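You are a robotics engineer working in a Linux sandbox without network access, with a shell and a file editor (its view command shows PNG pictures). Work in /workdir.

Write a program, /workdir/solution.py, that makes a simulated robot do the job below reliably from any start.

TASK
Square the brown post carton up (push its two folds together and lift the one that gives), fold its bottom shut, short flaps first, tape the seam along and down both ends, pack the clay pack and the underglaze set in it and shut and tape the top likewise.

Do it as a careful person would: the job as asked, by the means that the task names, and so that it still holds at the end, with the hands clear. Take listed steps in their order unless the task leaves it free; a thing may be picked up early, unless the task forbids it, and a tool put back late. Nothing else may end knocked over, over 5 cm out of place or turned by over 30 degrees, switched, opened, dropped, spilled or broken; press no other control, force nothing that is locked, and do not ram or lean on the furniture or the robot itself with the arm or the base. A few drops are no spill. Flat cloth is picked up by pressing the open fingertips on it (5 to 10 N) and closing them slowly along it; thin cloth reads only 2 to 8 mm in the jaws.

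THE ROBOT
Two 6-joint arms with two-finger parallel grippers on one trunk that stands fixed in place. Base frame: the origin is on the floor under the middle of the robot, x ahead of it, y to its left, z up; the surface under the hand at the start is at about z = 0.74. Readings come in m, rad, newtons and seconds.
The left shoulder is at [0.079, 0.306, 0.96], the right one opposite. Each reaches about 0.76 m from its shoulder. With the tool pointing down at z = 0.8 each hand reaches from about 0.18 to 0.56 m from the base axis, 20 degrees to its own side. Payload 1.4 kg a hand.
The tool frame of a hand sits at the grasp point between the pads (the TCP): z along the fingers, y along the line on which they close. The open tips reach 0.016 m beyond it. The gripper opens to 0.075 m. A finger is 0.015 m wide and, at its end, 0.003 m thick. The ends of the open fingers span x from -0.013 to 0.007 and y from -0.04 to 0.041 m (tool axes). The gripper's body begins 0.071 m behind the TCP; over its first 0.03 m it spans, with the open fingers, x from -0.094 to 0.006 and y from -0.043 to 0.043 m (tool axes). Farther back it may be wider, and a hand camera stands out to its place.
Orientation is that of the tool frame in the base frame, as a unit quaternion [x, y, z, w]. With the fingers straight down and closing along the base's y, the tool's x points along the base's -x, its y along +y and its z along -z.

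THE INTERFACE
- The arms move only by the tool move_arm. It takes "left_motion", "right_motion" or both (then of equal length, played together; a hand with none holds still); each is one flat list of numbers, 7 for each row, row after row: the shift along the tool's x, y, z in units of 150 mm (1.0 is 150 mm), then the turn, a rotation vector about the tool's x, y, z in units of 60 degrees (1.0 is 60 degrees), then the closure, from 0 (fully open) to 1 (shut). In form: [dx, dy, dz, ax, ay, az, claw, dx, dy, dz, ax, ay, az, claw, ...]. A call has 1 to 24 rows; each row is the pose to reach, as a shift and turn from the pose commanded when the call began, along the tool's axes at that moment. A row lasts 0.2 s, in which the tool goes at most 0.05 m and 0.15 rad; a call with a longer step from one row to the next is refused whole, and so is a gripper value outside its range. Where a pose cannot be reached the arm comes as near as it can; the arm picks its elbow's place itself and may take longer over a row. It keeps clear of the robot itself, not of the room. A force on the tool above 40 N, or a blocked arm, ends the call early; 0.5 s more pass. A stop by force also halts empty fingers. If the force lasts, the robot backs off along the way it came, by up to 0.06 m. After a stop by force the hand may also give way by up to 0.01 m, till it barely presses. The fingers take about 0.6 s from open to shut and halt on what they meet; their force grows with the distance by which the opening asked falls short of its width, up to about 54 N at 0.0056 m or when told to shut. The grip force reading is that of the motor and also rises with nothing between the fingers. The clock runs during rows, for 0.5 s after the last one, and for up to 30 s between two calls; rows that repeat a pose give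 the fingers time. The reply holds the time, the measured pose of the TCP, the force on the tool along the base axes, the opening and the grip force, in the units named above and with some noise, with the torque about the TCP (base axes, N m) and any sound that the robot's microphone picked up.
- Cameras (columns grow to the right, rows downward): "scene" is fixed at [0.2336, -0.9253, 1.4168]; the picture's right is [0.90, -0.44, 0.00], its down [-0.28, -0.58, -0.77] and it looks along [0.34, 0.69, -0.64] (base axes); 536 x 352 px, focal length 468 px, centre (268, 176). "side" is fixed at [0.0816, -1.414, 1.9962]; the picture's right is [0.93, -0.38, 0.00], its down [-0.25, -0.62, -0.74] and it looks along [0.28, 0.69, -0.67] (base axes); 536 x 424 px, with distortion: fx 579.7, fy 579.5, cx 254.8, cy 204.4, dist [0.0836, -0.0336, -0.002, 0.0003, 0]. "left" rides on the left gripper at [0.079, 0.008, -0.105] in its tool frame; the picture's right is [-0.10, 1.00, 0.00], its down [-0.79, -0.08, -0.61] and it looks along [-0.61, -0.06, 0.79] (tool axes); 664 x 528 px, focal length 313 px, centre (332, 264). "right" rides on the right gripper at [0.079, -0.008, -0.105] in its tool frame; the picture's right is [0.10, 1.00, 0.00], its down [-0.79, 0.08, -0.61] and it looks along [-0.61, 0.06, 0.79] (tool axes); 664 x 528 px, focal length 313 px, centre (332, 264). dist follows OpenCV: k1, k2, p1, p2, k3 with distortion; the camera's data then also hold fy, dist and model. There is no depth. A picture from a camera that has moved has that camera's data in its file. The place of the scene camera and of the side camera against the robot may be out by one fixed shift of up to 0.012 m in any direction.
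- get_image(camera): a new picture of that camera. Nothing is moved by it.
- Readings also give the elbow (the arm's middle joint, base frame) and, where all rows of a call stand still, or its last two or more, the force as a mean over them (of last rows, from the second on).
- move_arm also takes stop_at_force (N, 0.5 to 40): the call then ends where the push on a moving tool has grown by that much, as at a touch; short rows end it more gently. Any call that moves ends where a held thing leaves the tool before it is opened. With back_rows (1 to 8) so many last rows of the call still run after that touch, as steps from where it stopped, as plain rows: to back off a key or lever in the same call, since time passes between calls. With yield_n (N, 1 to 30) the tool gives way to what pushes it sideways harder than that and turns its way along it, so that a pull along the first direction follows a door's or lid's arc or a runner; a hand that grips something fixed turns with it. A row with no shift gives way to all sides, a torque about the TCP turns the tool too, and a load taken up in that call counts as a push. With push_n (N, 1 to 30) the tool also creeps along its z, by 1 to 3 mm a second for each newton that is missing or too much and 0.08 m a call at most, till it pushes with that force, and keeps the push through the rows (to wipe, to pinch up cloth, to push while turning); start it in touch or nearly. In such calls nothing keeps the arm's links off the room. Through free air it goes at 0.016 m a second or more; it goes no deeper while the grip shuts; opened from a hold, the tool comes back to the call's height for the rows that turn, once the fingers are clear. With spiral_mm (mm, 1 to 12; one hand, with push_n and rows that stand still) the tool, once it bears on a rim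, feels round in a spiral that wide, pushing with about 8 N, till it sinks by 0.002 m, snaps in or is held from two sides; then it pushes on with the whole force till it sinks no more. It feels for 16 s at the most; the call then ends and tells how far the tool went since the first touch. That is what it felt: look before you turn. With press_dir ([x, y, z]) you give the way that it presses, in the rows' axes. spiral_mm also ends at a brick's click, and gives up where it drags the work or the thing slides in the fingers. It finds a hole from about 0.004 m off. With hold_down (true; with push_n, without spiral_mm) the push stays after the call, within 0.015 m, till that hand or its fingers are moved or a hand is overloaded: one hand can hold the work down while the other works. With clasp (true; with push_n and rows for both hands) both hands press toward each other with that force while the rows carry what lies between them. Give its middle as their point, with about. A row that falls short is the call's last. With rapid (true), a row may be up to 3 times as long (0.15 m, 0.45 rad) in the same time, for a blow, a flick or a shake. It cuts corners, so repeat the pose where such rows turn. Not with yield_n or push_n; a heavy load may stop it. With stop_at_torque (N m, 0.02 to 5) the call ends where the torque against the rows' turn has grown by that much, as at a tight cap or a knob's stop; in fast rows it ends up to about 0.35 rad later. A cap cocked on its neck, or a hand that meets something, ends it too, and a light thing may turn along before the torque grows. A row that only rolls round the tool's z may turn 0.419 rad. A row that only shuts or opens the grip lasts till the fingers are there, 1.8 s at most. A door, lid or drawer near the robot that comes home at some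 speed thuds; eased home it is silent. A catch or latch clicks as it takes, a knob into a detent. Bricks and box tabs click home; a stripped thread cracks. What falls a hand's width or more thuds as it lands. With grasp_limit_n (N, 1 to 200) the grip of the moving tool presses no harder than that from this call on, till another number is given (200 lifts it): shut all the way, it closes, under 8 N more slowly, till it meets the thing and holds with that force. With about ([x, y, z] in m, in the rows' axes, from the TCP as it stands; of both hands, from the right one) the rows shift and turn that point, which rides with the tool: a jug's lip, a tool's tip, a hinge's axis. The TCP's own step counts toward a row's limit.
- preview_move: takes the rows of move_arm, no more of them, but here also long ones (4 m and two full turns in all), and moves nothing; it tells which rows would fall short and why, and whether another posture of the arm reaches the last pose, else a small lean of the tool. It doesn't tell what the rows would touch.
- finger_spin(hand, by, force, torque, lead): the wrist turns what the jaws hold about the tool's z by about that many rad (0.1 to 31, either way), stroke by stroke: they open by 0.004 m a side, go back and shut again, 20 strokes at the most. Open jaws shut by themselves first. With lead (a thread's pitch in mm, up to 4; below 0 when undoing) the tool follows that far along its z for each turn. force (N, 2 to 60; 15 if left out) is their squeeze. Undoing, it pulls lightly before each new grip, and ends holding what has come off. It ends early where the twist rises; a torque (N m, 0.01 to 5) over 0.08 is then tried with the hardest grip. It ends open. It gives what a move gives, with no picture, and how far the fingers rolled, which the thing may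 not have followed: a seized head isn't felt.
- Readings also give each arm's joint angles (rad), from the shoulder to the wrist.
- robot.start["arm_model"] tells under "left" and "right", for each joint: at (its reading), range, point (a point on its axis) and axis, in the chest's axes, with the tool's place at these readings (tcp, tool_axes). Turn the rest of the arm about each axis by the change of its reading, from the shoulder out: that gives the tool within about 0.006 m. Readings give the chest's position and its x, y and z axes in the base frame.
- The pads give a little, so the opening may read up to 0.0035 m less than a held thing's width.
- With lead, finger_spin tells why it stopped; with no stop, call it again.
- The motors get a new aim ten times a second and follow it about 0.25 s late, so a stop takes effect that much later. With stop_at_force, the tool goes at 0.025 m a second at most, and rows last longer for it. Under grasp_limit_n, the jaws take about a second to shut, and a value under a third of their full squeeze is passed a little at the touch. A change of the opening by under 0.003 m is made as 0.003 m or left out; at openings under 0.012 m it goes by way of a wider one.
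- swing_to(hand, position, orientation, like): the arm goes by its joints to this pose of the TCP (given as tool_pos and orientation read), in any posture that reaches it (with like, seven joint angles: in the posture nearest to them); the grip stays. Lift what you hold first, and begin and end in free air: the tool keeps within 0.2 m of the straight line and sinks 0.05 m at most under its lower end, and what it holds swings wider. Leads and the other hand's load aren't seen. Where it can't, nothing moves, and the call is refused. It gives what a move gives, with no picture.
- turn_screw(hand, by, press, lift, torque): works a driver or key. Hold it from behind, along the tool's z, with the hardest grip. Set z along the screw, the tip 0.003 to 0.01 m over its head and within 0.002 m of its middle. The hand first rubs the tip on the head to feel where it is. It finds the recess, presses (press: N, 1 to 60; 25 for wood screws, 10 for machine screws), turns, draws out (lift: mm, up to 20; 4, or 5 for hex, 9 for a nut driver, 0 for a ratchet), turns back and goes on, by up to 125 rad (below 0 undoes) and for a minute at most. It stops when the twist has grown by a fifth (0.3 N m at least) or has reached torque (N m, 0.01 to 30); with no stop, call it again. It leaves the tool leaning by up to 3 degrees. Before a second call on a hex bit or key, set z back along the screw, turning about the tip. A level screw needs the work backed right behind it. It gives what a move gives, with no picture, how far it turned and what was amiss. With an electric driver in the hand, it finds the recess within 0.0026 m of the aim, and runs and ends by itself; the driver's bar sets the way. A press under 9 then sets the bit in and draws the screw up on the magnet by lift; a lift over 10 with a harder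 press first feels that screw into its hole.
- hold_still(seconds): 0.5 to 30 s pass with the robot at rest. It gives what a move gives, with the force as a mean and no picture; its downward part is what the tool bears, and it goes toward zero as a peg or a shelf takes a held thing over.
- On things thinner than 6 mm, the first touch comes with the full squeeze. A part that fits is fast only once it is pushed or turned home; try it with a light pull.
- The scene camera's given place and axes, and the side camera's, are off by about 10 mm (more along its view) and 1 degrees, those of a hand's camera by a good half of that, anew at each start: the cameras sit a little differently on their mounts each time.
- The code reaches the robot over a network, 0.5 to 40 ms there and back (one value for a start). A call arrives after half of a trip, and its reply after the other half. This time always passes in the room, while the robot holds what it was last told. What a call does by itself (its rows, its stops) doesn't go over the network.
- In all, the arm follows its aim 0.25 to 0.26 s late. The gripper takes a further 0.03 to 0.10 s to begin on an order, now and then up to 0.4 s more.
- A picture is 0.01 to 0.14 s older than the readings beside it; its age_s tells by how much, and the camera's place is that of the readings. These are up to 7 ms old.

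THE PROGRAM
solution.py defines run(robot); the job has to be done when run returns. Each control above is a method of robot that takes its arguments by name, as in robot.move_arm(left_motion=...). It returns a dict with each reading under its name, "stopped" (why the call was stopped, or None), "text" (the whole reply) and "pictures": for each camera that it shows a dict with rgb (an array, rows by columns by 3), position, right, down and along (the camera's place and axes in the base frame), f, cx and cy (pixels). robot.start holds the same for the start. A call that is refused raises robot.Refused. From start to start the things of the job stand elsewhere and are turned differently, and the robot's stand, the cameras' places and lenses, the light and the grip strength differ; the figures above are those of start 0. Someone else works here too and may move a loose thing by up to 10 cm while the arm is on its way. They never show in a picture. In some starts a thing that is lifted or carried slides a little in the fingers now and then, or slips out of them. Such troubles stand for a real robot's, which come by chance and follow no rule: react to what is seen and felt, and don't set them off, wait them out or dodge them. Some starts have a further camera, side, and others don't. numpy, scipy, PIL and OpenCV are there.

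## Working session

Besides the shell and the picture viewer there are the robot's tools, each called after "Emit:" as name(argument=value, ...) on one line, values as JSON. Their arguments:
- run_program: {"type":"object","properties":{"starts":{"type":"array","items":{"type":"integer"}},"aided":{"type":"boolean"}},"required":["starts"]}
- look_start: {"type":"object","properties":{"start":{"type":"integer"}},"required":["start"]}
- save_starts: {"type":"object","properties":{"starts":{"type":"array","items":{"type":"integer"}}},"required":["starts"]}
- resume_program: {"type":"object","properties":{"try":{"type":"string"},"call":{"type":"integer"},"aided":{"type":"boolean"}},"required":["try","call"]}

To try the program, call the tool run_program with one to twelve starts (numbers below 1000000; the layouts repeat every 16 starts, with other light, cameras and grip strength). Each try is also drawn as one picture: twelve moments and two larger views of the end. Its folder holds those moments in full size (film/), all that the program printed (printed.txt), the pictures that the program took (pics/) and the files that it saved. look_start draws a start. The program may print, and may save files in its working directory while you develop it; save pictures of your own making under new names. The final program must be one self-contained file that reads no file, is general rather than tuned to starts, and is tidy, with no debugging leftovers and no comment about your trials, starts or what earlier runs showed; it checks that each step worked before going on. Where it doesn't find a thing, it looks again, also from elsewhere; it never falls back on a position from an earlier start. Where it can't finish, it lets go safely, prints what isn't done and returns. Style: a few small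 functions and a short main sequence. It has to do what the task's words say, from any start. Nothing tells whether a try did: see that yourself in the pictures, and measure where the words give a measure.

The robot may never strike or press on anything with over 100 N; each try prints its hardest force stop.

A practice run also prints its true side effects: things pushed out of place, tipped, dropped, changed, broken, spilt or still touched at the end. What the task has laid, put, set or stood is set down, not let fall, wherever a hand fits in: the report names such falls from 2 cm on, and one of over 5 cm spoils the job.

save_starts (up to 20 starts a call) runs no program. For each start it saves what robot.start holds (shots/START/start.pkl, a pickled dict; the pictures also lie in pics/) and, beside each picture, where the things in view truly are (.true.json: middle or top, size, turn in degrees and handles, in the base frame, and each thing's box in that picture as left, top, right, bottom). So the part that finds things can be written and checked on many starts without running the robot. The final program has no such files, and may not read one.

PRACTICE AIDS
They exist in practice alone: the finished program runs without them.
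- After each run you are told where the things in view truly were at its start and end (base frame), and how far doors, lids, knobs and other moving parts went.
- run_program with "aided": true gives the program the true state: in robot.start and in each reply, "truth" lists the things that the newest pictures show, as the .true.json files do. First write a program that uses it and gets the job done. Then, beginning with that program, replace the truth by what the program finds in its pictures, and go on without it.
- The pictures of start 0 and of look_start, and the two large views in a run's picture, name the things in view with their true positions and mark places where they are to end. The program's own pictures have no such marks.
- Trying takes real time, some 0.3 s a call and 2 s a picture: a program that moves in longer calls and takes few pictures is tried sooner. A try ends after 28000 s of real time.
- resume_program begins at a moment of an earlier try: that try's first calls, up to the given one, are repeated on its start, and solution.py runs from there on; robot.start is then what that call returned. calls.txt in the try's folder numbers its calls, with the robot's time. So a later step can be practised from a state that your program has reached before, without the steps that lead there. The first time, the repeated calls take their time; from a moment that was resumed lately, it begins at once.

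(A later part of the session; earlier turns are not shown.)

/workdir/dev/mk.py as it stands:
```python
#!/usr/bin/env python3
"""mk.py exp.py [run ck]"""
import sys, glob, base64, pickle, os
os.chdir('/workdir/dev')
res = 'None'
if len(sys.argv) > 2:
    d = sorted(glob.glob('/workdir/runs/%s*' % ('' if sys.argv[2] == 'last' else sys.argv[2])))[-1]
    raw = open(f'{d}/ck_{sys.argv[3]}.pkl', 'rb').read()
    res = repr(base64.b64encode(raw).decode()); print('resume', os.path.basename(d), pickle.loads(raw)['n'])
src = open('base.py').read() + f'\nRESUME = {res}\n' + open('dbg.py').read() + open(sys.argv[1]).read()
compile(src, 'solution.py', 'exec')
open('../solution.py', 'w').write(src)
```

View /workdir/v/a.png

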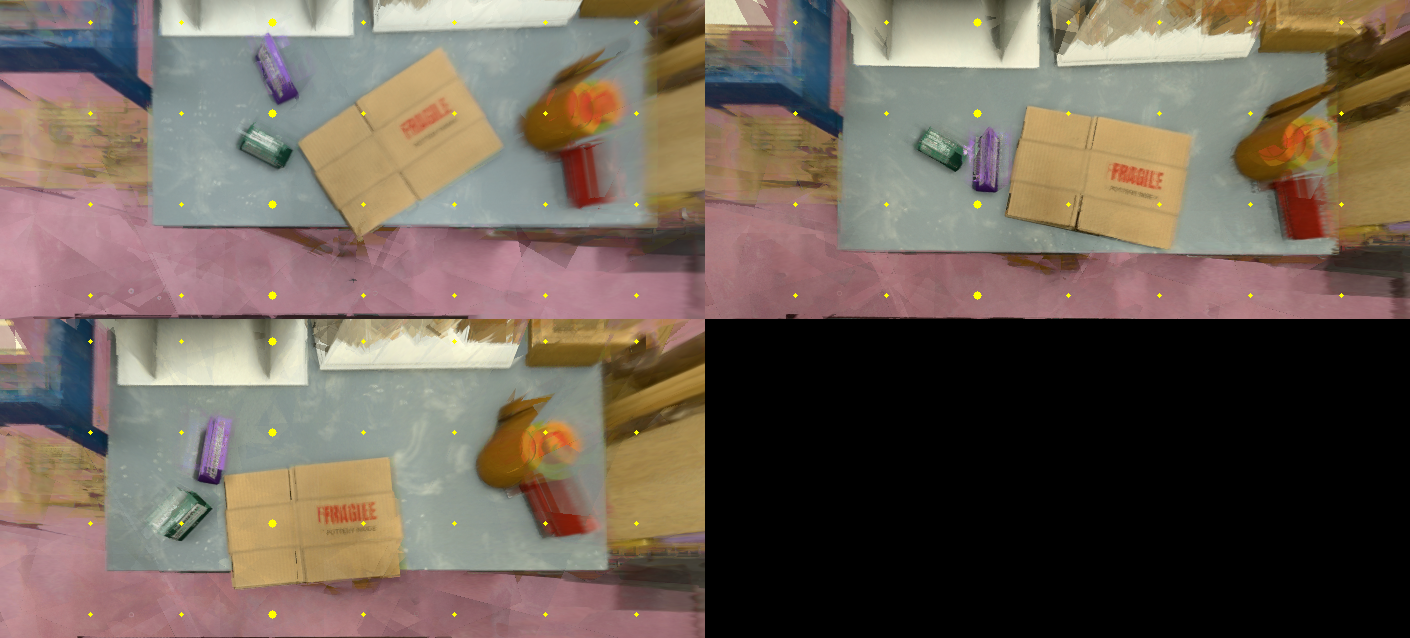

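```bash
cd /workdir; ls; ls src dev runs | head -150; wc -l src/*.py
```

```text
dev
pics
runs
shots
solution.py
src
start0
tab.py
v
dev:
anch.py
ba.py
ba2.py
ba3.py
ba4.py
ba5.py
base.py
c1.py
cal
col.py
dbg.py
design.py
e1.py
e2.py
e3.py
e4.py
e5.py
e6.py
f1.py
f2.py
f3.py
fit2.py
fitk.py
flatv.py
g1.py
g2.py
g3.py
g4.py
gun.py
h1.py
h2.py
h3.py
h4.py
h5.py
h6.py
h7.py
h8.py
h9.py
ident.py
mk.py
mk.sh
mon.py
o3
o4
pl.py
rect.py
s1.py
s2.py
s3.py
s4.py
s5.py
t1.py
t2.py
vg.py
vis0.py
ws.py
x.py

runs:
002_start0
003_start4
004_start4
005_start1
006_start4
007_start3
007_start4
008_start4
009_start4
010_start4
011_start13
012_start4
013_start4
014_start4
015_start4
016_start4
017_start4
018_start4
019_start4
020_start4
021_start4
022_start4
023_start4
024_start4
025_start4
026_start4
027_start4
028_start4
029_start4
030_start4
031_start4
032_start4
033_start4
034_start4
035_start4
036_start4
037_start3
037_start4
037_start5
038_start0
038_start13
038_start8
039_start0
039_start13
039_start8

src:
dbg.py
mk.py
o_cal.py
o_mos.py
off.py
p1_core.py
p2_cal.py
smoke.py
x1.py
   63 src/dbg.py
   14 src/mk.py
    7 src/o_cal.py
   12 src/o_mos.py
   30 src/off.py
  255 src/p1_core.py
  100 src/p2_cal.py
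   26 src/smoke.py
    9 src/x1.py
  516 total
```

```bash
cd /workdir/src; cat p1_core.py
```

```text
"""Square up, shut, pack and tape a post carton with two soft arms and their hand cameras.

Places are in the base frame with heights counted from the table top. On the carton, u runs
along the seam to the robot's right and v runs away from the robot.
"""
import cv2
import numpy as np
from scipy.optimize import least_squares, minimize
from scipy.spatial.transform import Rotation

X, Y, Z = np.eye(3)
rad, norm, inv = np.radians, np.linalg.norm, np.linalg.inv


class Trouble(Exception):
    """Something did not go as planned."""


# ---------------------------------------------------------------- geometry

def unit(v):
    return np.asarray(v, float) / norm(v, axis=-1, keepdims=True)


def rot(v):
    return cv2.Rodrigues(np.asarray(v, float))[0]


def pose(p, R=np.eye(3)):
    T = np.eye(4)
    T[:3, :3], T[:3, 3] = R, p
    return T


def screw(x):
    """The pose for a shift and a rotation vector."""
    return pose(x[:3], rot(x[3:6]))


def between(A, B):
    """The shift and the rotation vector that lead from A to B, in A's axes."""
    D = inv(A) @ B
    return np.r_[D[:3, 3], Rotation.from_matrix(D[:3, :3]).as_rotvec()]


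def put(T, points):
    return points @ T[:3, :3].T + T[:3, 3]


def moved(T, shift):
    return pose(shift) @ T


def wrap(angle, period=2 * np.pi):
    return (angle + period / 2) % period - period / 2


def tip(p, along, x):
    """The tool pose with the fingertips at p, pointing along a direction."""
    z = unit(along)
    y = unit(np.cross(z, x))
    return pose(p - 0.016 * z, np.column_stack([np.cross(y, z), y, z]))


# ---------------------------------------------------------------- arms

LOW = np.array([-2.52, -1.47, 0.48, -1.47, 0.10, -1.99])
HIGH = np.array([2.95, 1.99, 2.99, 1.47, 3.04, 1.99])
UPPER, FORE, ELBOW_BEND = 0.264, 0.2523, 0.2402
STIFFNESS = np.array([80, 80, 80, 10, 10, 10.0])
FLEX = np.array([0.0012, 0.0012, 0.0012, 0.008, 0.010, 0.012])
FRICTION = np.array([0.0035, 0.0105, 0.0075, 0.0045, 0.0055, 0.0045])
HAND_WEIGHT, HAND_MIDDLE = np.array([0, 22, 8, 7, 8, 10.0]), np.array([-0.032, 0, -0.096])
TIPS = 0.016 * Z


class Arm:
    """One arm. `read` and `sent` are motor angles; `q` and `T` are the true angles and tool pose."""

    def __init__(self, bot, name, side):
        self.bot, self.name, self.side = bot, name, side
        self.claw, self.load = 0.0, (0.0, TIPS)
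        self.set_errors(np.zeros(18))
        self.update(bot.robot.start)
        self.sent = self.read
        picture = bot.robot.start["pictures"][name]
        axes = np.column_stack([picture[k] for k in ("right", "down", "along")])
        self.mount = inv(self.place(self.read)) @ pose(picture["position"] - 0.74 * Z, axes)

    def set_errors(self, x):
        """Take the zero errors of the joints, and the errors of the shoulder's and camera's place."""
        self.zero, self.skew = x[:6], screw(x[12:])
        self.base = moved(screw(x[6:12]), [0.06, -0.3 * self.side, 0.22])

    def update(self, reply):
        self.read = np.delete(reply[self.name + "_joint angles"], 2)
        self.width = reply[self.name + "_width"]

    @property
    def q(self):
        return self.read + self.bend(self.read)

    @property
    def T(self):
        return self.place(self.q)

    def chain(self, q):
        """The tool pose seen from the shoulder, and the Jacobian."""
        turn, aside, roll = self.side * np.array([q[0], np.pi / 2 - q[4], q[5]])
        out, n = np.array([[np.cos(turn), np.sin(turn), 0], [-np.sin(turn), np.cos(turn), 0]])
        upper, fore, hand = (np.sin(t) * out + np.cos(t) * Z for t in np.cumsum(q[1:4]) - [0, ELBOW_BEND, 0])
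        joints = np.cumsum([0 * Z, 0.02 * out, UPPER * upper, FORE * fore, 0.074 * hand, 0 * Z], 0)
        z, x0 = np.cos(aside) * hand + np.sin(aside) * n, np.cross(n, hand)
        x = np.cos(roll) * x0 + np.sin(roll) * np.cross(z, x0)
        p = joints[-1] + 0.1663 * z + 0.044 * x
        axes = np.array([self.side * Z, n, n, n, self.side * x0, self.side * z])
        return pose(p, np.column_stack([x, np.cross(z, x), z])), np.c_[np.cross(axes, p - joints), axes].T

    def place(self, q):
        return self.base @ self.chain(q)[0]

    def angles(self, T):
        """The joint angles for a tool pose, whether or not they are in range."""
        x, _, z, p = (inv(self.base) @ T)[:3].T
        wrist = p - 0.1663 * z - 0.044 * x
        out = unit(wrist * [1, 1, 0])
        n, pitch = np.cross(Z, out), np.arctan2(-z[2], z @ out)
        hand = np.cos(pitch) * out - np.sin(pitch) * Z
        w, x0 = wrist - 0.074 * hand - 0.02 * out, np.cross(n, hand)
        elbow = np.arccos(np.clip((w @ w - UPPER**2 - FORE**2) / (2 * UPPER * FORE), -1, 1))
        lift = np.arctan2(w @ out, w[2]) - np.arctan2(FORE * np.sin(elbow), UPPER + FORE * np.cos(elbow))
        turn, aside = np.arctan2(out[1], out[0]), np.arcsin(z @ n)
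        roll = np.arctan2(np.cross(x0, x) @ z, x0 @ x)
        return np.array([self.side * turn, lift, elbow + ELBOW_BEND, pitch + np.pi / 2 - lift - elbow - ELBOW_BEND,
                         np.pi / 2 - self.side * aside, self.side * roll])

    def margin(self, T):
        """How far the pose is from the end of a joint; below zero it is out of reach."""
        q = self.angles(T) - self.zero
        return min(*(q - LOW), *(HIGH - q))

    def reach(self, T):
        """Joint angles that put the fingertips where T has them, leaning as little as need be."""
        if self.margin(T) >= 0:
            return self.angles(T)
        low, high = LOW + self.zero, HIGH + self.zero
        miss = lambda q: between(T @ pose(TIPS), self.place(q) @ pose(TIPS)) * np.repeat([1, 0.02], 3)
        return least_squares(miss, np.clip(self.angles(T), low + 1e-3, high - 1e-3), bounds=(low, high)).x

    def torque(self, q, force, at):
        """The joint torques that give a force at a point of the tool."""
        T, J = self.chain(q)
        return J.T @ np.r_[force, np.cross(T[:3, :3] @ at, force)]

    def bend(self, q):
        """True less read joint angles."""
        weight, middle = self.load
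        return self.zero + FLEX * (HAND_WEIGHT * self.torque(q, -Z, HAND_MIDDLE) + self.torque(q, -weight * Z, middle))

    def order(self, q, force=0 * Z, at=TIPS):
        """The motor angles that hold the soft arm at q while it pushes with a force."""
        weight, middle = self.load
        return (q - self.bend(q) + self.torque(q, weight * Z, middle) / STIFFNESS
                + self.torque(q, force, at) * (1 / STIFFNESS + FLEX))

    def lead(self, qs, force=0 * Z, at=TIPS):
        """Motor angles that draw the arm through qs against the friction in its joints."""
        drag, orders = np.zeros(6), []
        for before, q in zip([self.q, *qs], qs):
            drag = np.clip(drag + 4 * (q - before), -FRICTION, FRICTION)
            orders.append(self.order(q, force, at) + drag)
        return orders

    def spring(self, T):
        """The force that holds the fingertips back from where T has them."""
        J = np.array([self.torque(self.q, e, TIPS) for e in (X, Y, Z)])
        return np.linalg.solve(J / STIFFNESS @ J.T, put(T, TIPS) - put(self.T, TIPS))

    def move(self, *poses, force=0 * Z, **how):
        self.bot.move({self: poses}, {self: force}, **how)

    def grip(self, claw):
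        self.claw = claw
        self.bot.send({self: [self.sent] * 4})


def pieces(A, B, step, turn):
    d = between(A, B)
    return int(max(norm(d[:3]) / step, norm(d[3:]) / turn)) + 1


class Bot:
    """Both arms."""

    def __init__(self, robot):
        self.robot = robot
        self.arms = self.left, self.right = Arm(self, "left", -1), Arm(self, "right", 1)

    def call(self, tool, **args):
        reply = getattr(self.robot, tool)(**args)
        for arm in self.arms:
            arm.update(reply)
        return reply

    def wait(self, seconds):
        self.call("hold_still", seconds=seconds)

    def send(self, orders):
        """Play motor angles, given for each arm in equal numbers."""
        arms = list(orders)
        rows = [np.array([arm.sent for arm in arms])]
        for goal in np.clip(np.stack(list(orders.values()), 1), LOW - 0.04, HIGH + 0.04):
            n = max(pieces(arm.place(a), arm.place(b), 0.047, 0.14) for arm, a, b in zip(arms, rows[-1], goal))
            rows += list(np.linspace(rows[-1], goal, n + 1)[1:])
        for i in range(1, len(rows), 24):
            part, motions = np.array(rows[i:i + 24]), {}
            for arm, qs in zip(arms, part.swapaxes(0, 1)):
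                steps = [between(arm.place(arm.sent), arm.place(q)) / np.repeat([0.15, rad(60)], 3) for q in qs]
                motions[arm.name + "_motion"] = np.c_[steps, np.full(len(qs), arm.claw)].ravel().tolist()
                arm.sent = qs[-1]
            reply = self.call("move_arm", **motions)
            if reply["stopped"]:
                for arm in arms:
                    arm.sent = arm.read
                raise Trouble(reply["stopped"])

    def move(self, ways, forces=None, at=TIPS, step=0.04):
        """Take each arm in straight lines through its poses, pushing with its force."""
        qs, now = {arm: [] for arm in ways}, [arm.T for arm in ways]
        for goals in zip(*ways.values()):
            n = max(pieces(A, B, step, min(0.12, 6 * step)) for A, B in zip(now, goals))
            for arm, A, B in zip(ways, now, goals):
                qs[arm] += [arm.reach(A @ screw(between(A, B) * k / n)) for k in range(1, n + 1)]
            now = goals
        self.send({arm: arm.lead(qs[arm], (forces or {}).get(arm, 0 * Z), at) for arm in ways})

    def swing(self, goals):
        """Take each arm by its joints through free air to its angles."""
        n = int(max(abs(q - arm.q).max() for arm, q in goals.items()) / 0.1) + 1
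        ease = np.minimum(np.arange(1, n + 2) / n, 1)[:, None]
        self.send({arm: arm.lead(arm.q + ease * (q - arm.q)) for arm, q in goals.items()})

    def settle(self, goals, step=0.04):
        """Move to poses and then work off what friction leaves of the way."""
        self.move({arm: [T] for arm, T in goals.items()}, step=step)
        for _ in range(3):
            orders = {}
            for arm, T in goals.items():
                q = arm.reach(T)
                if norm(put(arm.place(q), TIPS) - put(arm.T, TIPS)) > 0.001:
                    lag, miss = arm.sent - arm.order(arm.q), q - arm.q
                    fresh = np.clip(4 * miss, -FRICTION, FRICTION)
                    orders[arm] = [arm.order(q) + np.where((lag - fresh) * np.sign(miss) > 0, lag, fresh)]
            if orders:
                self.send(orders)
```

```bash
cd /workdir/src; cat p2_cal.py; cat dbg.py; cat mk.py; cat off.py
```

```text
# ---------------------------------------------------------------- cameras

HOME = rad([20, -1, 82, 78, 69, -20])
SURVEY = rad([[36, -26, 102, 70, 86, -41], [42, -26, 138, 29, 100, -39], [12, 22, 80, 72, 60, -89],
              [7, 32, 63, 79, 49, -2], [-4, 28, 97, 48, 34, 82], [-43, 3, 145, 52, 20, 43],
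              [-41, 13, 73, 78, 72, -8], [-9, -17, 92, 80, 108, -77], [30, -7, 139, 41, 148, -97],
              [28, 36, 74, 76, 122, -70], [26, 5, 80, 76, 105, 0], [20, -1, 82, 78, 69, -20]])
FINGERS = np.array([(220, 212), (264, 212), (264, 420), (305, 420), (305, 368), (395, 362), (388, 195), (432, 195),
                    (478, 262), (570, 322), (622, 400), (550, 490), (550, 528), (130, 528), (130, 478), (55, 400),
                    (82, 348), (188, 262)])


class View:
    """A picture from a hand camera with open fingers."""

    def __init__(self, arm):
        picture = arm.bot.robot.get_image(camera=arm.name)["pictures"][arm.name]
        self.arm, self.read, self.rgb = arm, arm.read, picture["rgb"]
        self.C = arm.T @ arm.mount @ arm.skew
        self.f, self.centre = picture["f"], np.array([picture["cx"], picture["cy"]]) - 0.5
        free = cv2.fillPoly(np.ones(self.rgb.shape[:2], np.uint8), [FINGERS], 0)
        self.free = free[:, ::-arm.side].copy()
        r, g, b = np.log(cv2.GaussianBlur(self.rgb.astype(np.float32), (0, 0), 0.7) + 25).transpose(2, 0, 1)
        self.tone = np.dstack([r - b, 2 * g - r - b, 0.2 * (r + g + b)])

    def project(self, points):
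        p = (points - self.C[:3, 3]) @ self.C[:3, :3]
        return p[..., :2] / np.maximum(p[..., 2:], 0.01) * self.f + self.centre


def features(view):
    """Rays and descriptors of the picture's features."""
    points, looks = cv2.SIFT_create(1500, contrastThreshold=0.03).detectAndCompute(view.rgb, view.free)
    xy = (np.array([p.pt for p in points]) - 0.25 - view.centre) / view.f
    return np.c_[xy, np.ones(len(xy))], np.sqrt(looks / looks.sum(1, keepdims=True))


def matches(views):
    """Rows of two view numbers and two rays that show the same point."""
    found, rows = [features(view) for view in views], []
    for a, (rays_a, looks_a) in enumerate(found):
        for b, (rays_b, looks_b) in enumerate(found[:a]):
            unlike = 1 - looks_a @ looks_b.T
            best, second = np.partition(unlike, 1)[:, :2].T
            clear = best < 0.6 * second
            p, q = rays_a[clear], rays_b[unlike.argmin(1)[clear]]
            if len(p) >= 15:
                _, agree = cv2.findEssentialMat(p[:, :2], q[:, :2], np.eye(3), cv2.USAC_MAGSAC, 0.999, 0.003)
                if agree is not None and agree.sum() >= 15:
                    k = np.flatnonzero(agree)[::agree.sum() // 50 + 1]
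                    rows.append(np.c_[np.tile([a, b], (len(k), 1)), unit(p[k]), unit(q[k])])
    return np.vstack(rows)


def slopes(f, x, h):
    y = f(x)
    return np.array([(f(x + h * e) - y) / h for e in np.eye(len(x))]).T


def calibrate(bot, views):
    """Fit the arms' errors so that the rays to the same point meet; give the share that do."""
    pairs = matches(views)
    a, b = pairs[:, :2].T.astype(int)
    spread = np.tile(np.repeat([0.012, 0.05, 0.05, 0.05, 0.05, 0.05, 0.02, 0.008, 0.005, 0.01], [1] * 6 + [3] * 4), 2)
    slack = np.repeat([0.0005, 0.0018], 3)

    def cameras(x):
        for arm, errors in zip(bot.arms, (x[:36] * spread).reshape(2, 18)):
            arm.set_errors(errors)
        return np.array([v.arm.place(v.read + v.arm.bend(v.read)) @ v.arm.mount @ v.arm.skew @ screw(play * slack)
                         for v, play in zip(views, x[36:].reshape(-1, 6))])

    def gaps(x):
        C = cameras(x)
        p, q = (C[a, :3, :3] @ pairs[:, 2:5, None])[..., 0], (C[b, :3, :3] @ pairs[:, 5:, None])[..., 0]
        base = C[a, :3, 3] - C[b, :3, 3]
        m, n = np.cross(base, p), np.cross(base, q)
        return (m * q).sum(1) / np.sqrt((m * m + n * n).sum(1)) * views[0].f

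    x = np.zeros(36 + 6 * len(views))
    for k in range(24):
        if k % 4 == 0:
            J = slopes(gaps, x, 1e-4)
        r = gaps(x)
        w = 0.5 / (max(0.5, 30 * 0.7**k)**2 + r * r)
        x -= np.linalg.solve(J.T @ (w[:, None] * J) + np.eye(len(x)), J.T @ (w * r) + x)
    for view, C in zip(views, cameras(x)):
        view.C = C
    return (abs(gaps(x)) < 1).mean()


def survey(bot):
    """Look at the table from many postures."""
    views = []
    for q in SURVEY:
        bot.swing({arm: q for arm in bot.arms})
        views += [View(arm) for arm in bot.arms]
    return views


# ======== dev layer
import pickle, base64, time
np.set_printoptions(precision=4, suppress=True, linewidth=200)
class Proxy:
    def __init__(s, robot, n): s._r, s.n, s.start, s.Refused, s.t, s.last = robot, n, robot.start, robot.Refused, 0, robot.start
    def __getattr__(s, k):
        f = getattr(s._r, k)
        def g(*a, **kw):
            s.n += 1
            r = f(*a, **kw); s.t = r.get('time', s.t); s.seen = r
            if k != 'get_image': s.last = r
            for l in r.get('text', '').split('\n'):
                if k != 'get_image' and not l.startswith(('time', 'stops so', 'stopped in', 'left_', 'right_', 'chest', 'left joints', 'right joints')): print('NOTE', s.n, l[:200])
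            return r
        return g
def begin(robot):
    if RESUME is None: return Bot(Proxy(robot, 0))
    d = pickle.loads(base64.b64decode(RESUME)); b = Bot.__new__(Bot); b.robot = Proxy(robot, d['n']); b.__dict__.update(d['bot'])
    b.arms = b.left, b.right = Arm.__new__(Arm), Arm.__new__(Arm)
    for a, s in zip(b.arms, d['arms']): a.__dict__.update(s); a.bot = b
    for k, v in d.get('things', {}).items():
        t = globals()[v.pop('_cls')]; t = t.__new__(t); t.__dict__.update(v); setattr(b, k, t)
    if hasattr(b, 'clay'): b.packs = [b.clay, b.glaze]
    return b
def ck(b, name):
    plain = lambda v: isinstance(v, (int, float, str, np.ndarray, tuple, list, dict, np.floating)) and not (isinstance(v, (tuple, list)) and v and hasattr(v[0], '__dict__'))
    things = {k: dict(v.__dict__, _cls=type(v).__name__) for k, v in b.__dict__.items() if hasattr(v, 'shape') and callable(v.shape)}
    pickle.dump(dict(n=b.robot.n, bot={k: v for k, v in b.__dict__.items() if plain(v)}, things=things, arms=[{k: v for k, v in a.__dict__.items() if k != 'bot'} for a in b.arms]), open(f'ck_{name}.pkl', 'wb'))
    print('CK', name, b.robot.n, 't', b.robot.t)
def tr(r): return {t['name'].replace('brown post carton ', ''): t for t in r.get('truth', [])}
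def truth(b, cams=('scene',)):
    out = {}
    for c in cams: out.update(tr(b.robot.get_image(camera=c)))
    return out
def show(t, tag=''):
    s = str(tag) + ' '
    for n, v in sorted(t.items(), key=lambda k: k[0].split()[::-1]):
        if 'now' in v and ('flap' in n or n == 'left wall'): s += ''.join(w[0] for w in n.split())[:2] + '=%.0f ' % v['now']
    for n in ('brown post carton',):
        if n in t: v = t[n]; s += f"| {v['centre']} y{v['yaw']:.0f} t{v['tilt']} "
    print(s)
def st(b, tag=''):
    r = b.robot.last
    print(tag, *[f"{a.name[0].upper()} {(put(a.T, TIPS) * 1000).round().astype(int)} F{np.array(r[a.name + '_contact_force']).round().astype(int)}" for a in b.arms])
_reach = Arm.reach
LEAN = {}
def _logreach(s, T):
    q = _reach(s, T)
    if s.margin(T) < 0:
        d = between(T @ pose(TIPS), s.place(q) @ pose(TIPS)); k = (s.name, getattr(s.bot.robot, 'n', 0))
        LEAN[k] = max(LEAN.get(k, (0,)), (round(float(np.degrees(norm(d[3:]))), 1), round(float(norm(d[:3]) * 1000), 1), T[:3, 3].round(2).tolist(), np.degrees(s.angles(T)).round().tolist()))
    return q
Arm.reach = _logreach
_send = Bot.send
def _logsend(s, orders):
    for k, v in LEAN.items():
        if v[0] > 4: print('LEAN', k, v)
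    LEAN.clear(); return _send(s, orders)
Bot.send = _logsend
def dumpviews(views, name, extra=None):
    pickle.dump(([dict(hand=v.arm.name, read=v.read, png=cv2.imencode('.png', v.rgb)[1], C=v.C, f=v.f, centre=v.centre) for v in views], extra), open(name + '.pkl', 'wb'))
#!/usr/bin/env python3
"""mk.py [exp.py [run ck]]: no argument builds the final program"""
import sys, glob, base64, pickle, os
os.chdir('/workdir/src')
src = ''.join(open(f).read() for f in sorted(glob.glob('p[0-9]_*.py')))
if len(sys.argv) > 1:
    res = 'None'
    if len(sys.argv) > 2:
        d = sorted(glob.glob('/workdir/runs/%s*' % ('' if sys.argv[2] == 'last' else sys.argv[2])))[-1]
        raw = open(f'{d}/ck_{sys.argv[3]}.pkl', 'rb').read()
        res = repr(base64.b64encode(raw).decode()); print('resume', os.path.basename(d), pickle.loads(raw)['n'])
    src += f'\nRESUME = {res}\n' + open('dbg.py').read() + open(sys.argv[1]).read()
compile(src, 'solution.py', 'exec')
open('../solution.py', 'w').write(src)
"""offline helpers"""
import glob, pickle, sys, time, os
import numpy as np
exec(''.join(open(f).read() for f in sorted(glob.glob('/workdir/src/p[0-9]_*.py'))))
np.set_printoptions(precision=4, suppress=True, linewidth=200)
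class Fake:
    def __init__(s, start): s.start = start
    def get_image(s, camera): return s.reply
def fakebot(start=None):
    return Bot(Fake(start or pickle.load(open('/workdir/shots/4/start.pkl', 'rb'))))
def loadviews(b, path, keepC=True):
    L, extra = pickle.load(open(path, 'rb')); out = []
    for d in L:
        r = dict(b.robot.start); r[d['hand'] + '_joint angles'] = np.insert(d['read'], 2, 0)
        r['pictures'] = {d['hand']: dict(rgb=cv2.imdecode(d['png'], 1), f=d['f'], cx=d['centre'][0] + .5, cy=d['centre'][1] + .5)}
        b.robot.reply = r; getattr(b, d['hand']).read = d['read']; v = View(getattr(b, d['hand'])); out.append(v)
        if keepC: v.C = d['C']
    return out
def save(ims, cols=3, sc=1.0):
    ims = [cv2.resize(i, None, fx=sc, fy=sc, interpolation=cv2.INTER_AREA if sc < 1 else cv2.INTER_CUBIC) for i in ims]
    h = max(i.shape[0] for i in ims); w = max(i.shape[1] for i in ims); cols = min(cols, len(ims))
    out = np.zeros((h * ((len(ims) + cols - 1) // cols), w * cols, 3), np.uint8)
    for k, i in enumerate(ims): out[k // cols * h:k // cols * h + i.shape[0], k % cols * w:k % cols * w + i.shape[1]] = i
    cv2.imwrite('/workdir/v/a.png', out[:, :, ::-1]); print(out.shape)
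def loadcal(path):
    start, T = pickle.load(open(path + '/survey.pkl', 'rb'))[1]
    b = fakebot(start); V = loadviews(b, path + '/survey.pkl'); Cs, E = pickle.load(open(path + '/cal.pk', 'rb'))
    for v, C in zip(V, Cs): v.C = C
    for a, e in zip(b.arms, E): a.zero, a.base, a.skew = e
    return b, V, T
```

```bash
cd /workdir; cat dev/vis0.py; cat src/smoke.py src/o_cal.py src/o_mos.py src/x1.py
```

```text
from fit2 import *
from ba import gmask
class View:
    def __init__(s, pic, C, hand):
        s.rgb, s.C, s.f, s.c = pic['rgb'], C, pic['f'], np.array([pic['cx'], pic['cy']]) - 0.5
        r, g, b = np.log(cv2.GaussianBlur(s.rgb.astype(np.float32), (0, 0), 0.7) + 25).transpose(2, 0, 1)
        s.tone = np.dstack([r - b, 2 * g - r - b, 0.2 * (r + g + b)]); s.free = gmask(hand)
    def project(s, P):
        p = (P - s.C[:3, 3]) @ s.C[:3, :3]
        return p[..., :2] / np.maximum(p[..., 2:], 0.01) * s.f + s.c
def sample(im, uv, mode=cv2.INTER_LINEAR): return cv2.remap(im, uv.astype(np.float32), None, mode)
def put(T, P): return P @ T[:3, :3].T + T[:3, 3]
def block(lo, hi):
    c = np.array([[(lo, hi)[i >> k & 1][k] for k in range(3)] for i in range(8)], float)
    return c[[[0, 2, 3, 1], [4, 5, 7, 6], [0, 1, 5, 4], [2, 6, 7, 3], [0, 4, 6, 2], [1, 3, 7, 5]]]
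def hidden(P, Q, eye):
    a, e1, e2 = Q[:, 0], Q[:, 1] - Q[:, 0], Q[:, 3] - Q[:, 0]
    M = np.linalg.inv(np.stack([e1, e2, np.cross(e1, e2)], 2))
    o = np.einsum('qij,qj->qi', M, eye - a); d = np.einsum('qij,nj->nqi', M, P - eye)
    t = -o[:, 2] / (d[..., 2] + 1e-12); h = o[:, :2] + t[..., None] * d[..., :2]
    return ((t > 0) & (t < 1 - 0.002 / np.linalg.norm(P - eye, axis=1)[:, None]) & (h > 0).all(2) & (h < 1).all(2)).any(1)
def outline(Q, gap=0.006):
    n = np.maximum(1, np.linalg.norm(np.roll(Q, -1, 1) - Q, axis=2).ravel() / gap).astype(int)
    k = np.repeat(np.arange(len(n)), n); t = np.concatenate([(np.arange(m) + 0.5) / m for m in n])[:, None]
    def at(Q):
        A = Q.reshape(-1, 3)[k]; D = np.roll(Q, -1, 1).reshape(-1, 3)[k] - A
        return A + t * D, D
    return at
def seek(v, P, D, reach):
    uv = v.project(P); d = v.project(P + 0.01 * D) - uv; d /= np.linalg.norm(d, axis=1, keepdims=True) + 1e-9; n = d[:, ::-1] * [1, -1]
    s = np.arange(-reach - 1.5, reach + 2); at = uv[:, None] + s[:, None] * n[:, None]
    prof = sum(sample(v.tone, at + k * d[:, None]) for k in (-2, 0, 2)) / 3
    g = np.linalg.norm(np.diff(prof, axis=1), axis=2); s = s[1:] - 0.5
    ok = sample(v.free, at, cv2.INTER_NEAREST).min(1) > 0
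    peak = (g[:, 1:-1] >= g[:, :-2]) & (g[:, 1:-1] >= g[:, 2:])
    j = (peak * np.minimum(g[:, 1:-1], 0.12) * np.exp(-(s[1:-1] / reach) ** 2)).argmax(1) + 1; i = np.arange(len(j))
    a, b, c = g[i, j - 1], g[i, j], g[i, j + 1]
    off = s[j] + np.clip(0.5 * (a - c) / np.minimum(a - 2 * b + c, -1e-6), -0.5, 0.5)
    return uv + off[:, None] * n, n, ok * np.clip(b / 0.04 - 0.25, 0, 1) * peak[i, j - 1], ok
def snap(views, shape, x0, sigma, reaches=(12, 8, 5, 3, 2)):
    x = np.array(x0, float); at = outline(shape(x))
    for reach in reaches:
        Q = shape(x); P, D = at(Q); found = []
        for v in views:
            k = np.flatnonzero(~hidden(P, Q, v.C[:3, 3]))
            if len(k): found.append((v, k, *seek(v, P[k], D[k], reach)))
        def miss(x):
            P = at(shape(x))[0]
            return np.concatenate([((v.project(P[k]) - uv) * n).sum(1) for v, k, uv, n, w, ok in found])
        w = np.concatenate([f[4] for f in found])
        for _ in range(3):
            r = miss(x); J = np.array([(miss(x + 0.01 * e) - r) / 0.01 for e in np.diag(sigma)]).T
            W = 0.1 * w / (1 + (r / (0.25 * reach)) ** 2)
            x -= sigma * np.linalg.solve(J.T @ (W[:, None] * J) + np.eye(len(x)), J.T @ (W * r) + (x - x0) / sigma)
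    ok = np.concatenate([f[5] for f in found])
    return x, (w * (abs(miss(x)) < 1.2)).sum() / ok.sum()
def draw(v, Q):
    im = v.rgb[:, :, ::-1].copy(); P, D = outline(Q, 0.004)(Q)
    for u in v.project(P[~hidden(P, Q, v.C[:3, 3])]):
        if abs(u).max() < 2000: im[np.clip(int(u[1] + .5), 0, 527), np.clip(int(u[0] + .5), 0, 663)] = (0, 255, 0)
    return im
def flat(x, y, yaw, z=0.74): return pose([x, y, z], rot(Z * yaw))
"""run ../solution.py against a kinematic stand-in"""
import pickle, sys, os, numpy as np, tempfile
G = {}; exec(open('/workdir/solution.py').read(), G); os.chdir(tempfile.mkdtemp())
class Fake:
    class Refused(Exception): pass
    def __init__(s):
        s.start = pickle.load(open('/workdir/shots/4/start.pkl', 'rb')); s.b = G['Bot'](s); s.r = {k: v for k, v in s.start.items() if k != 'pictures'}; s.r.update(stopped=None, text='time', time=0)
        if G.get('RESUME'):
            for a, d in zip(s.b.arms, pickle.loads(G['base64'].b64decode(G['RESUME']))['arms']): a.sent = d['sent']; s.r[a.name + '_joint angles'] = np.insert(a.sent, 2, 0)
    def move_arm(s, **k):
        for a in s.b.arms:
            if a.name + '_motion' in k:
                rows = np.array(k[a.name + '_motion']).reshape(-1, 7); assert len(rows) <= 24; T0 = P = a.place(a.sent)
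                for r in rows:
                    T = T0 @ G['screw'](r[:6] * np.repeat([0.15, np.pi / 3], 3)); d = G['between'](P, T); P = T
                    assert np.linalg.norm(d[:3]) <= 0.05 and np.linalg.norm(d[3:]) <= 0.15, d
                    if os.environ.get('TRACE'): TR.append((a.name, T, r[6]))
                a.sent = a.angles(T); s.r[a.name + '_joint angles'] = np.insert(a.sent, 2, 0); s.r[a.name + '_width'] = max(0.075 * (1 - r[6]), float(os.environ.get('W', 0)))
        s.r['time'] += 0.5 + 0.2 * len(rows); return dict(s.r)
    def hold_still(s, seconds): s.r['time'] += seconds; return dict(s.r)
    def swing_to(s, **k): return dict(s.r)
    def get_image(s, camera): return dict(pictures={camera: s.start['pictures'][camera]}, truth=[], text='')
TR = []
if os.environ.get('BLIND') and 'Thing' in G:
    G['look'] = lambda *a, **k: None
f = Fake(); G['run'](f); print('smoke ok', f.r['time'])
from off import *
for path in sys.argv[1:]:
    start, T = pickle.load(open(path + '/survey.pkl', 'rb'))[1]
    b = fakebot(start); V = loadviews(b, path + '/survey.pkl'); t = time.time()
    share = calibrate(b, V); print(path, 'share', round(share, 2), 'time', round(time.time() - t))
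    for a in b.arms: print('  ', np.degrees(a.zero).round(2), ((a.base[:3, 3] - [0.06, -0.3 * a.side, 0.22]) * 1000).round(1), np.degrees(between(np.eye(4), a.base)[3:]).round(2), (a.skew[:3, 3] * 1000).round(1), 'start tip err', ((a.place(np.delete(start[a.name + '_joint angles'], 2) + a.zero)[:3, 3] + 0.74 * Z - start[a.name + '_tool_pos']) * 1000).round(1))
    pickle.dump(([v.C for v in V], [(a.zero, a.base, a.skew) for a in b.arms]), open(path + '/cal.pk', 'wb'))
from off import *
import warnings; warnings.simplefilter('ignore')
def mosaic(V, z=0.0):
    gy, gx = np.meshgrid(np.arange(0.6, -0.95, -0.0022), np.arange(0.85, 0.15, -0.0022)); acc = []
    for v in V:
        uv = v.project(np.stack([gx, gy, gx * 0 + z], -1)).astype(np.float32)
        im = cv2.remap(v.rgb, uv, None, cv2.INTER_LINEAR).astype(np.float32); im[cv2.remap(v.free, uv, None, cv2.INTER_NEAREST) == 0] = np.nan; acc.append(im)
    im = np.nan_to_num(np.nanmedian(acc, 0)).astype(np.uint8)
    for y in np.arange(-0.8, 0.6, 0.2):
        for x in np.arange(0.2, 0.85, 0.2): cv2.circle(im, (int((0.6 - y) / 0.0022), int((0.85 - x) / 0.0022)), 2 + 2 * int(abs(y) < 0.01), (255, 255, 0), -1)
    return im
if __name__ == '__main__': save([mosaic(loadcal(p)[1]) for p in sys.argv[1:]], 2)
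def run(robot):
    b = begin(robot); t = time.process_time(); T = {}
    class V(View):
        def __init__(s, arm): super().__init__(arm); T.update(tr(b.robot.seen))
    views = []
    for q in SURVEY:
        b.swing({arm: q for arm in b.arms}); views += [V(arm) for arm in b.arms]
    start = {k: v for k, v in robot.start.items() if k != 'pictures'}; start['pictures'] = {k: {a: c for a, c in v.items() if a != 'rgb'} for k, v in robot.start['pictures'].items()}
    dumpviews(views, 'survey', (start, T))
```

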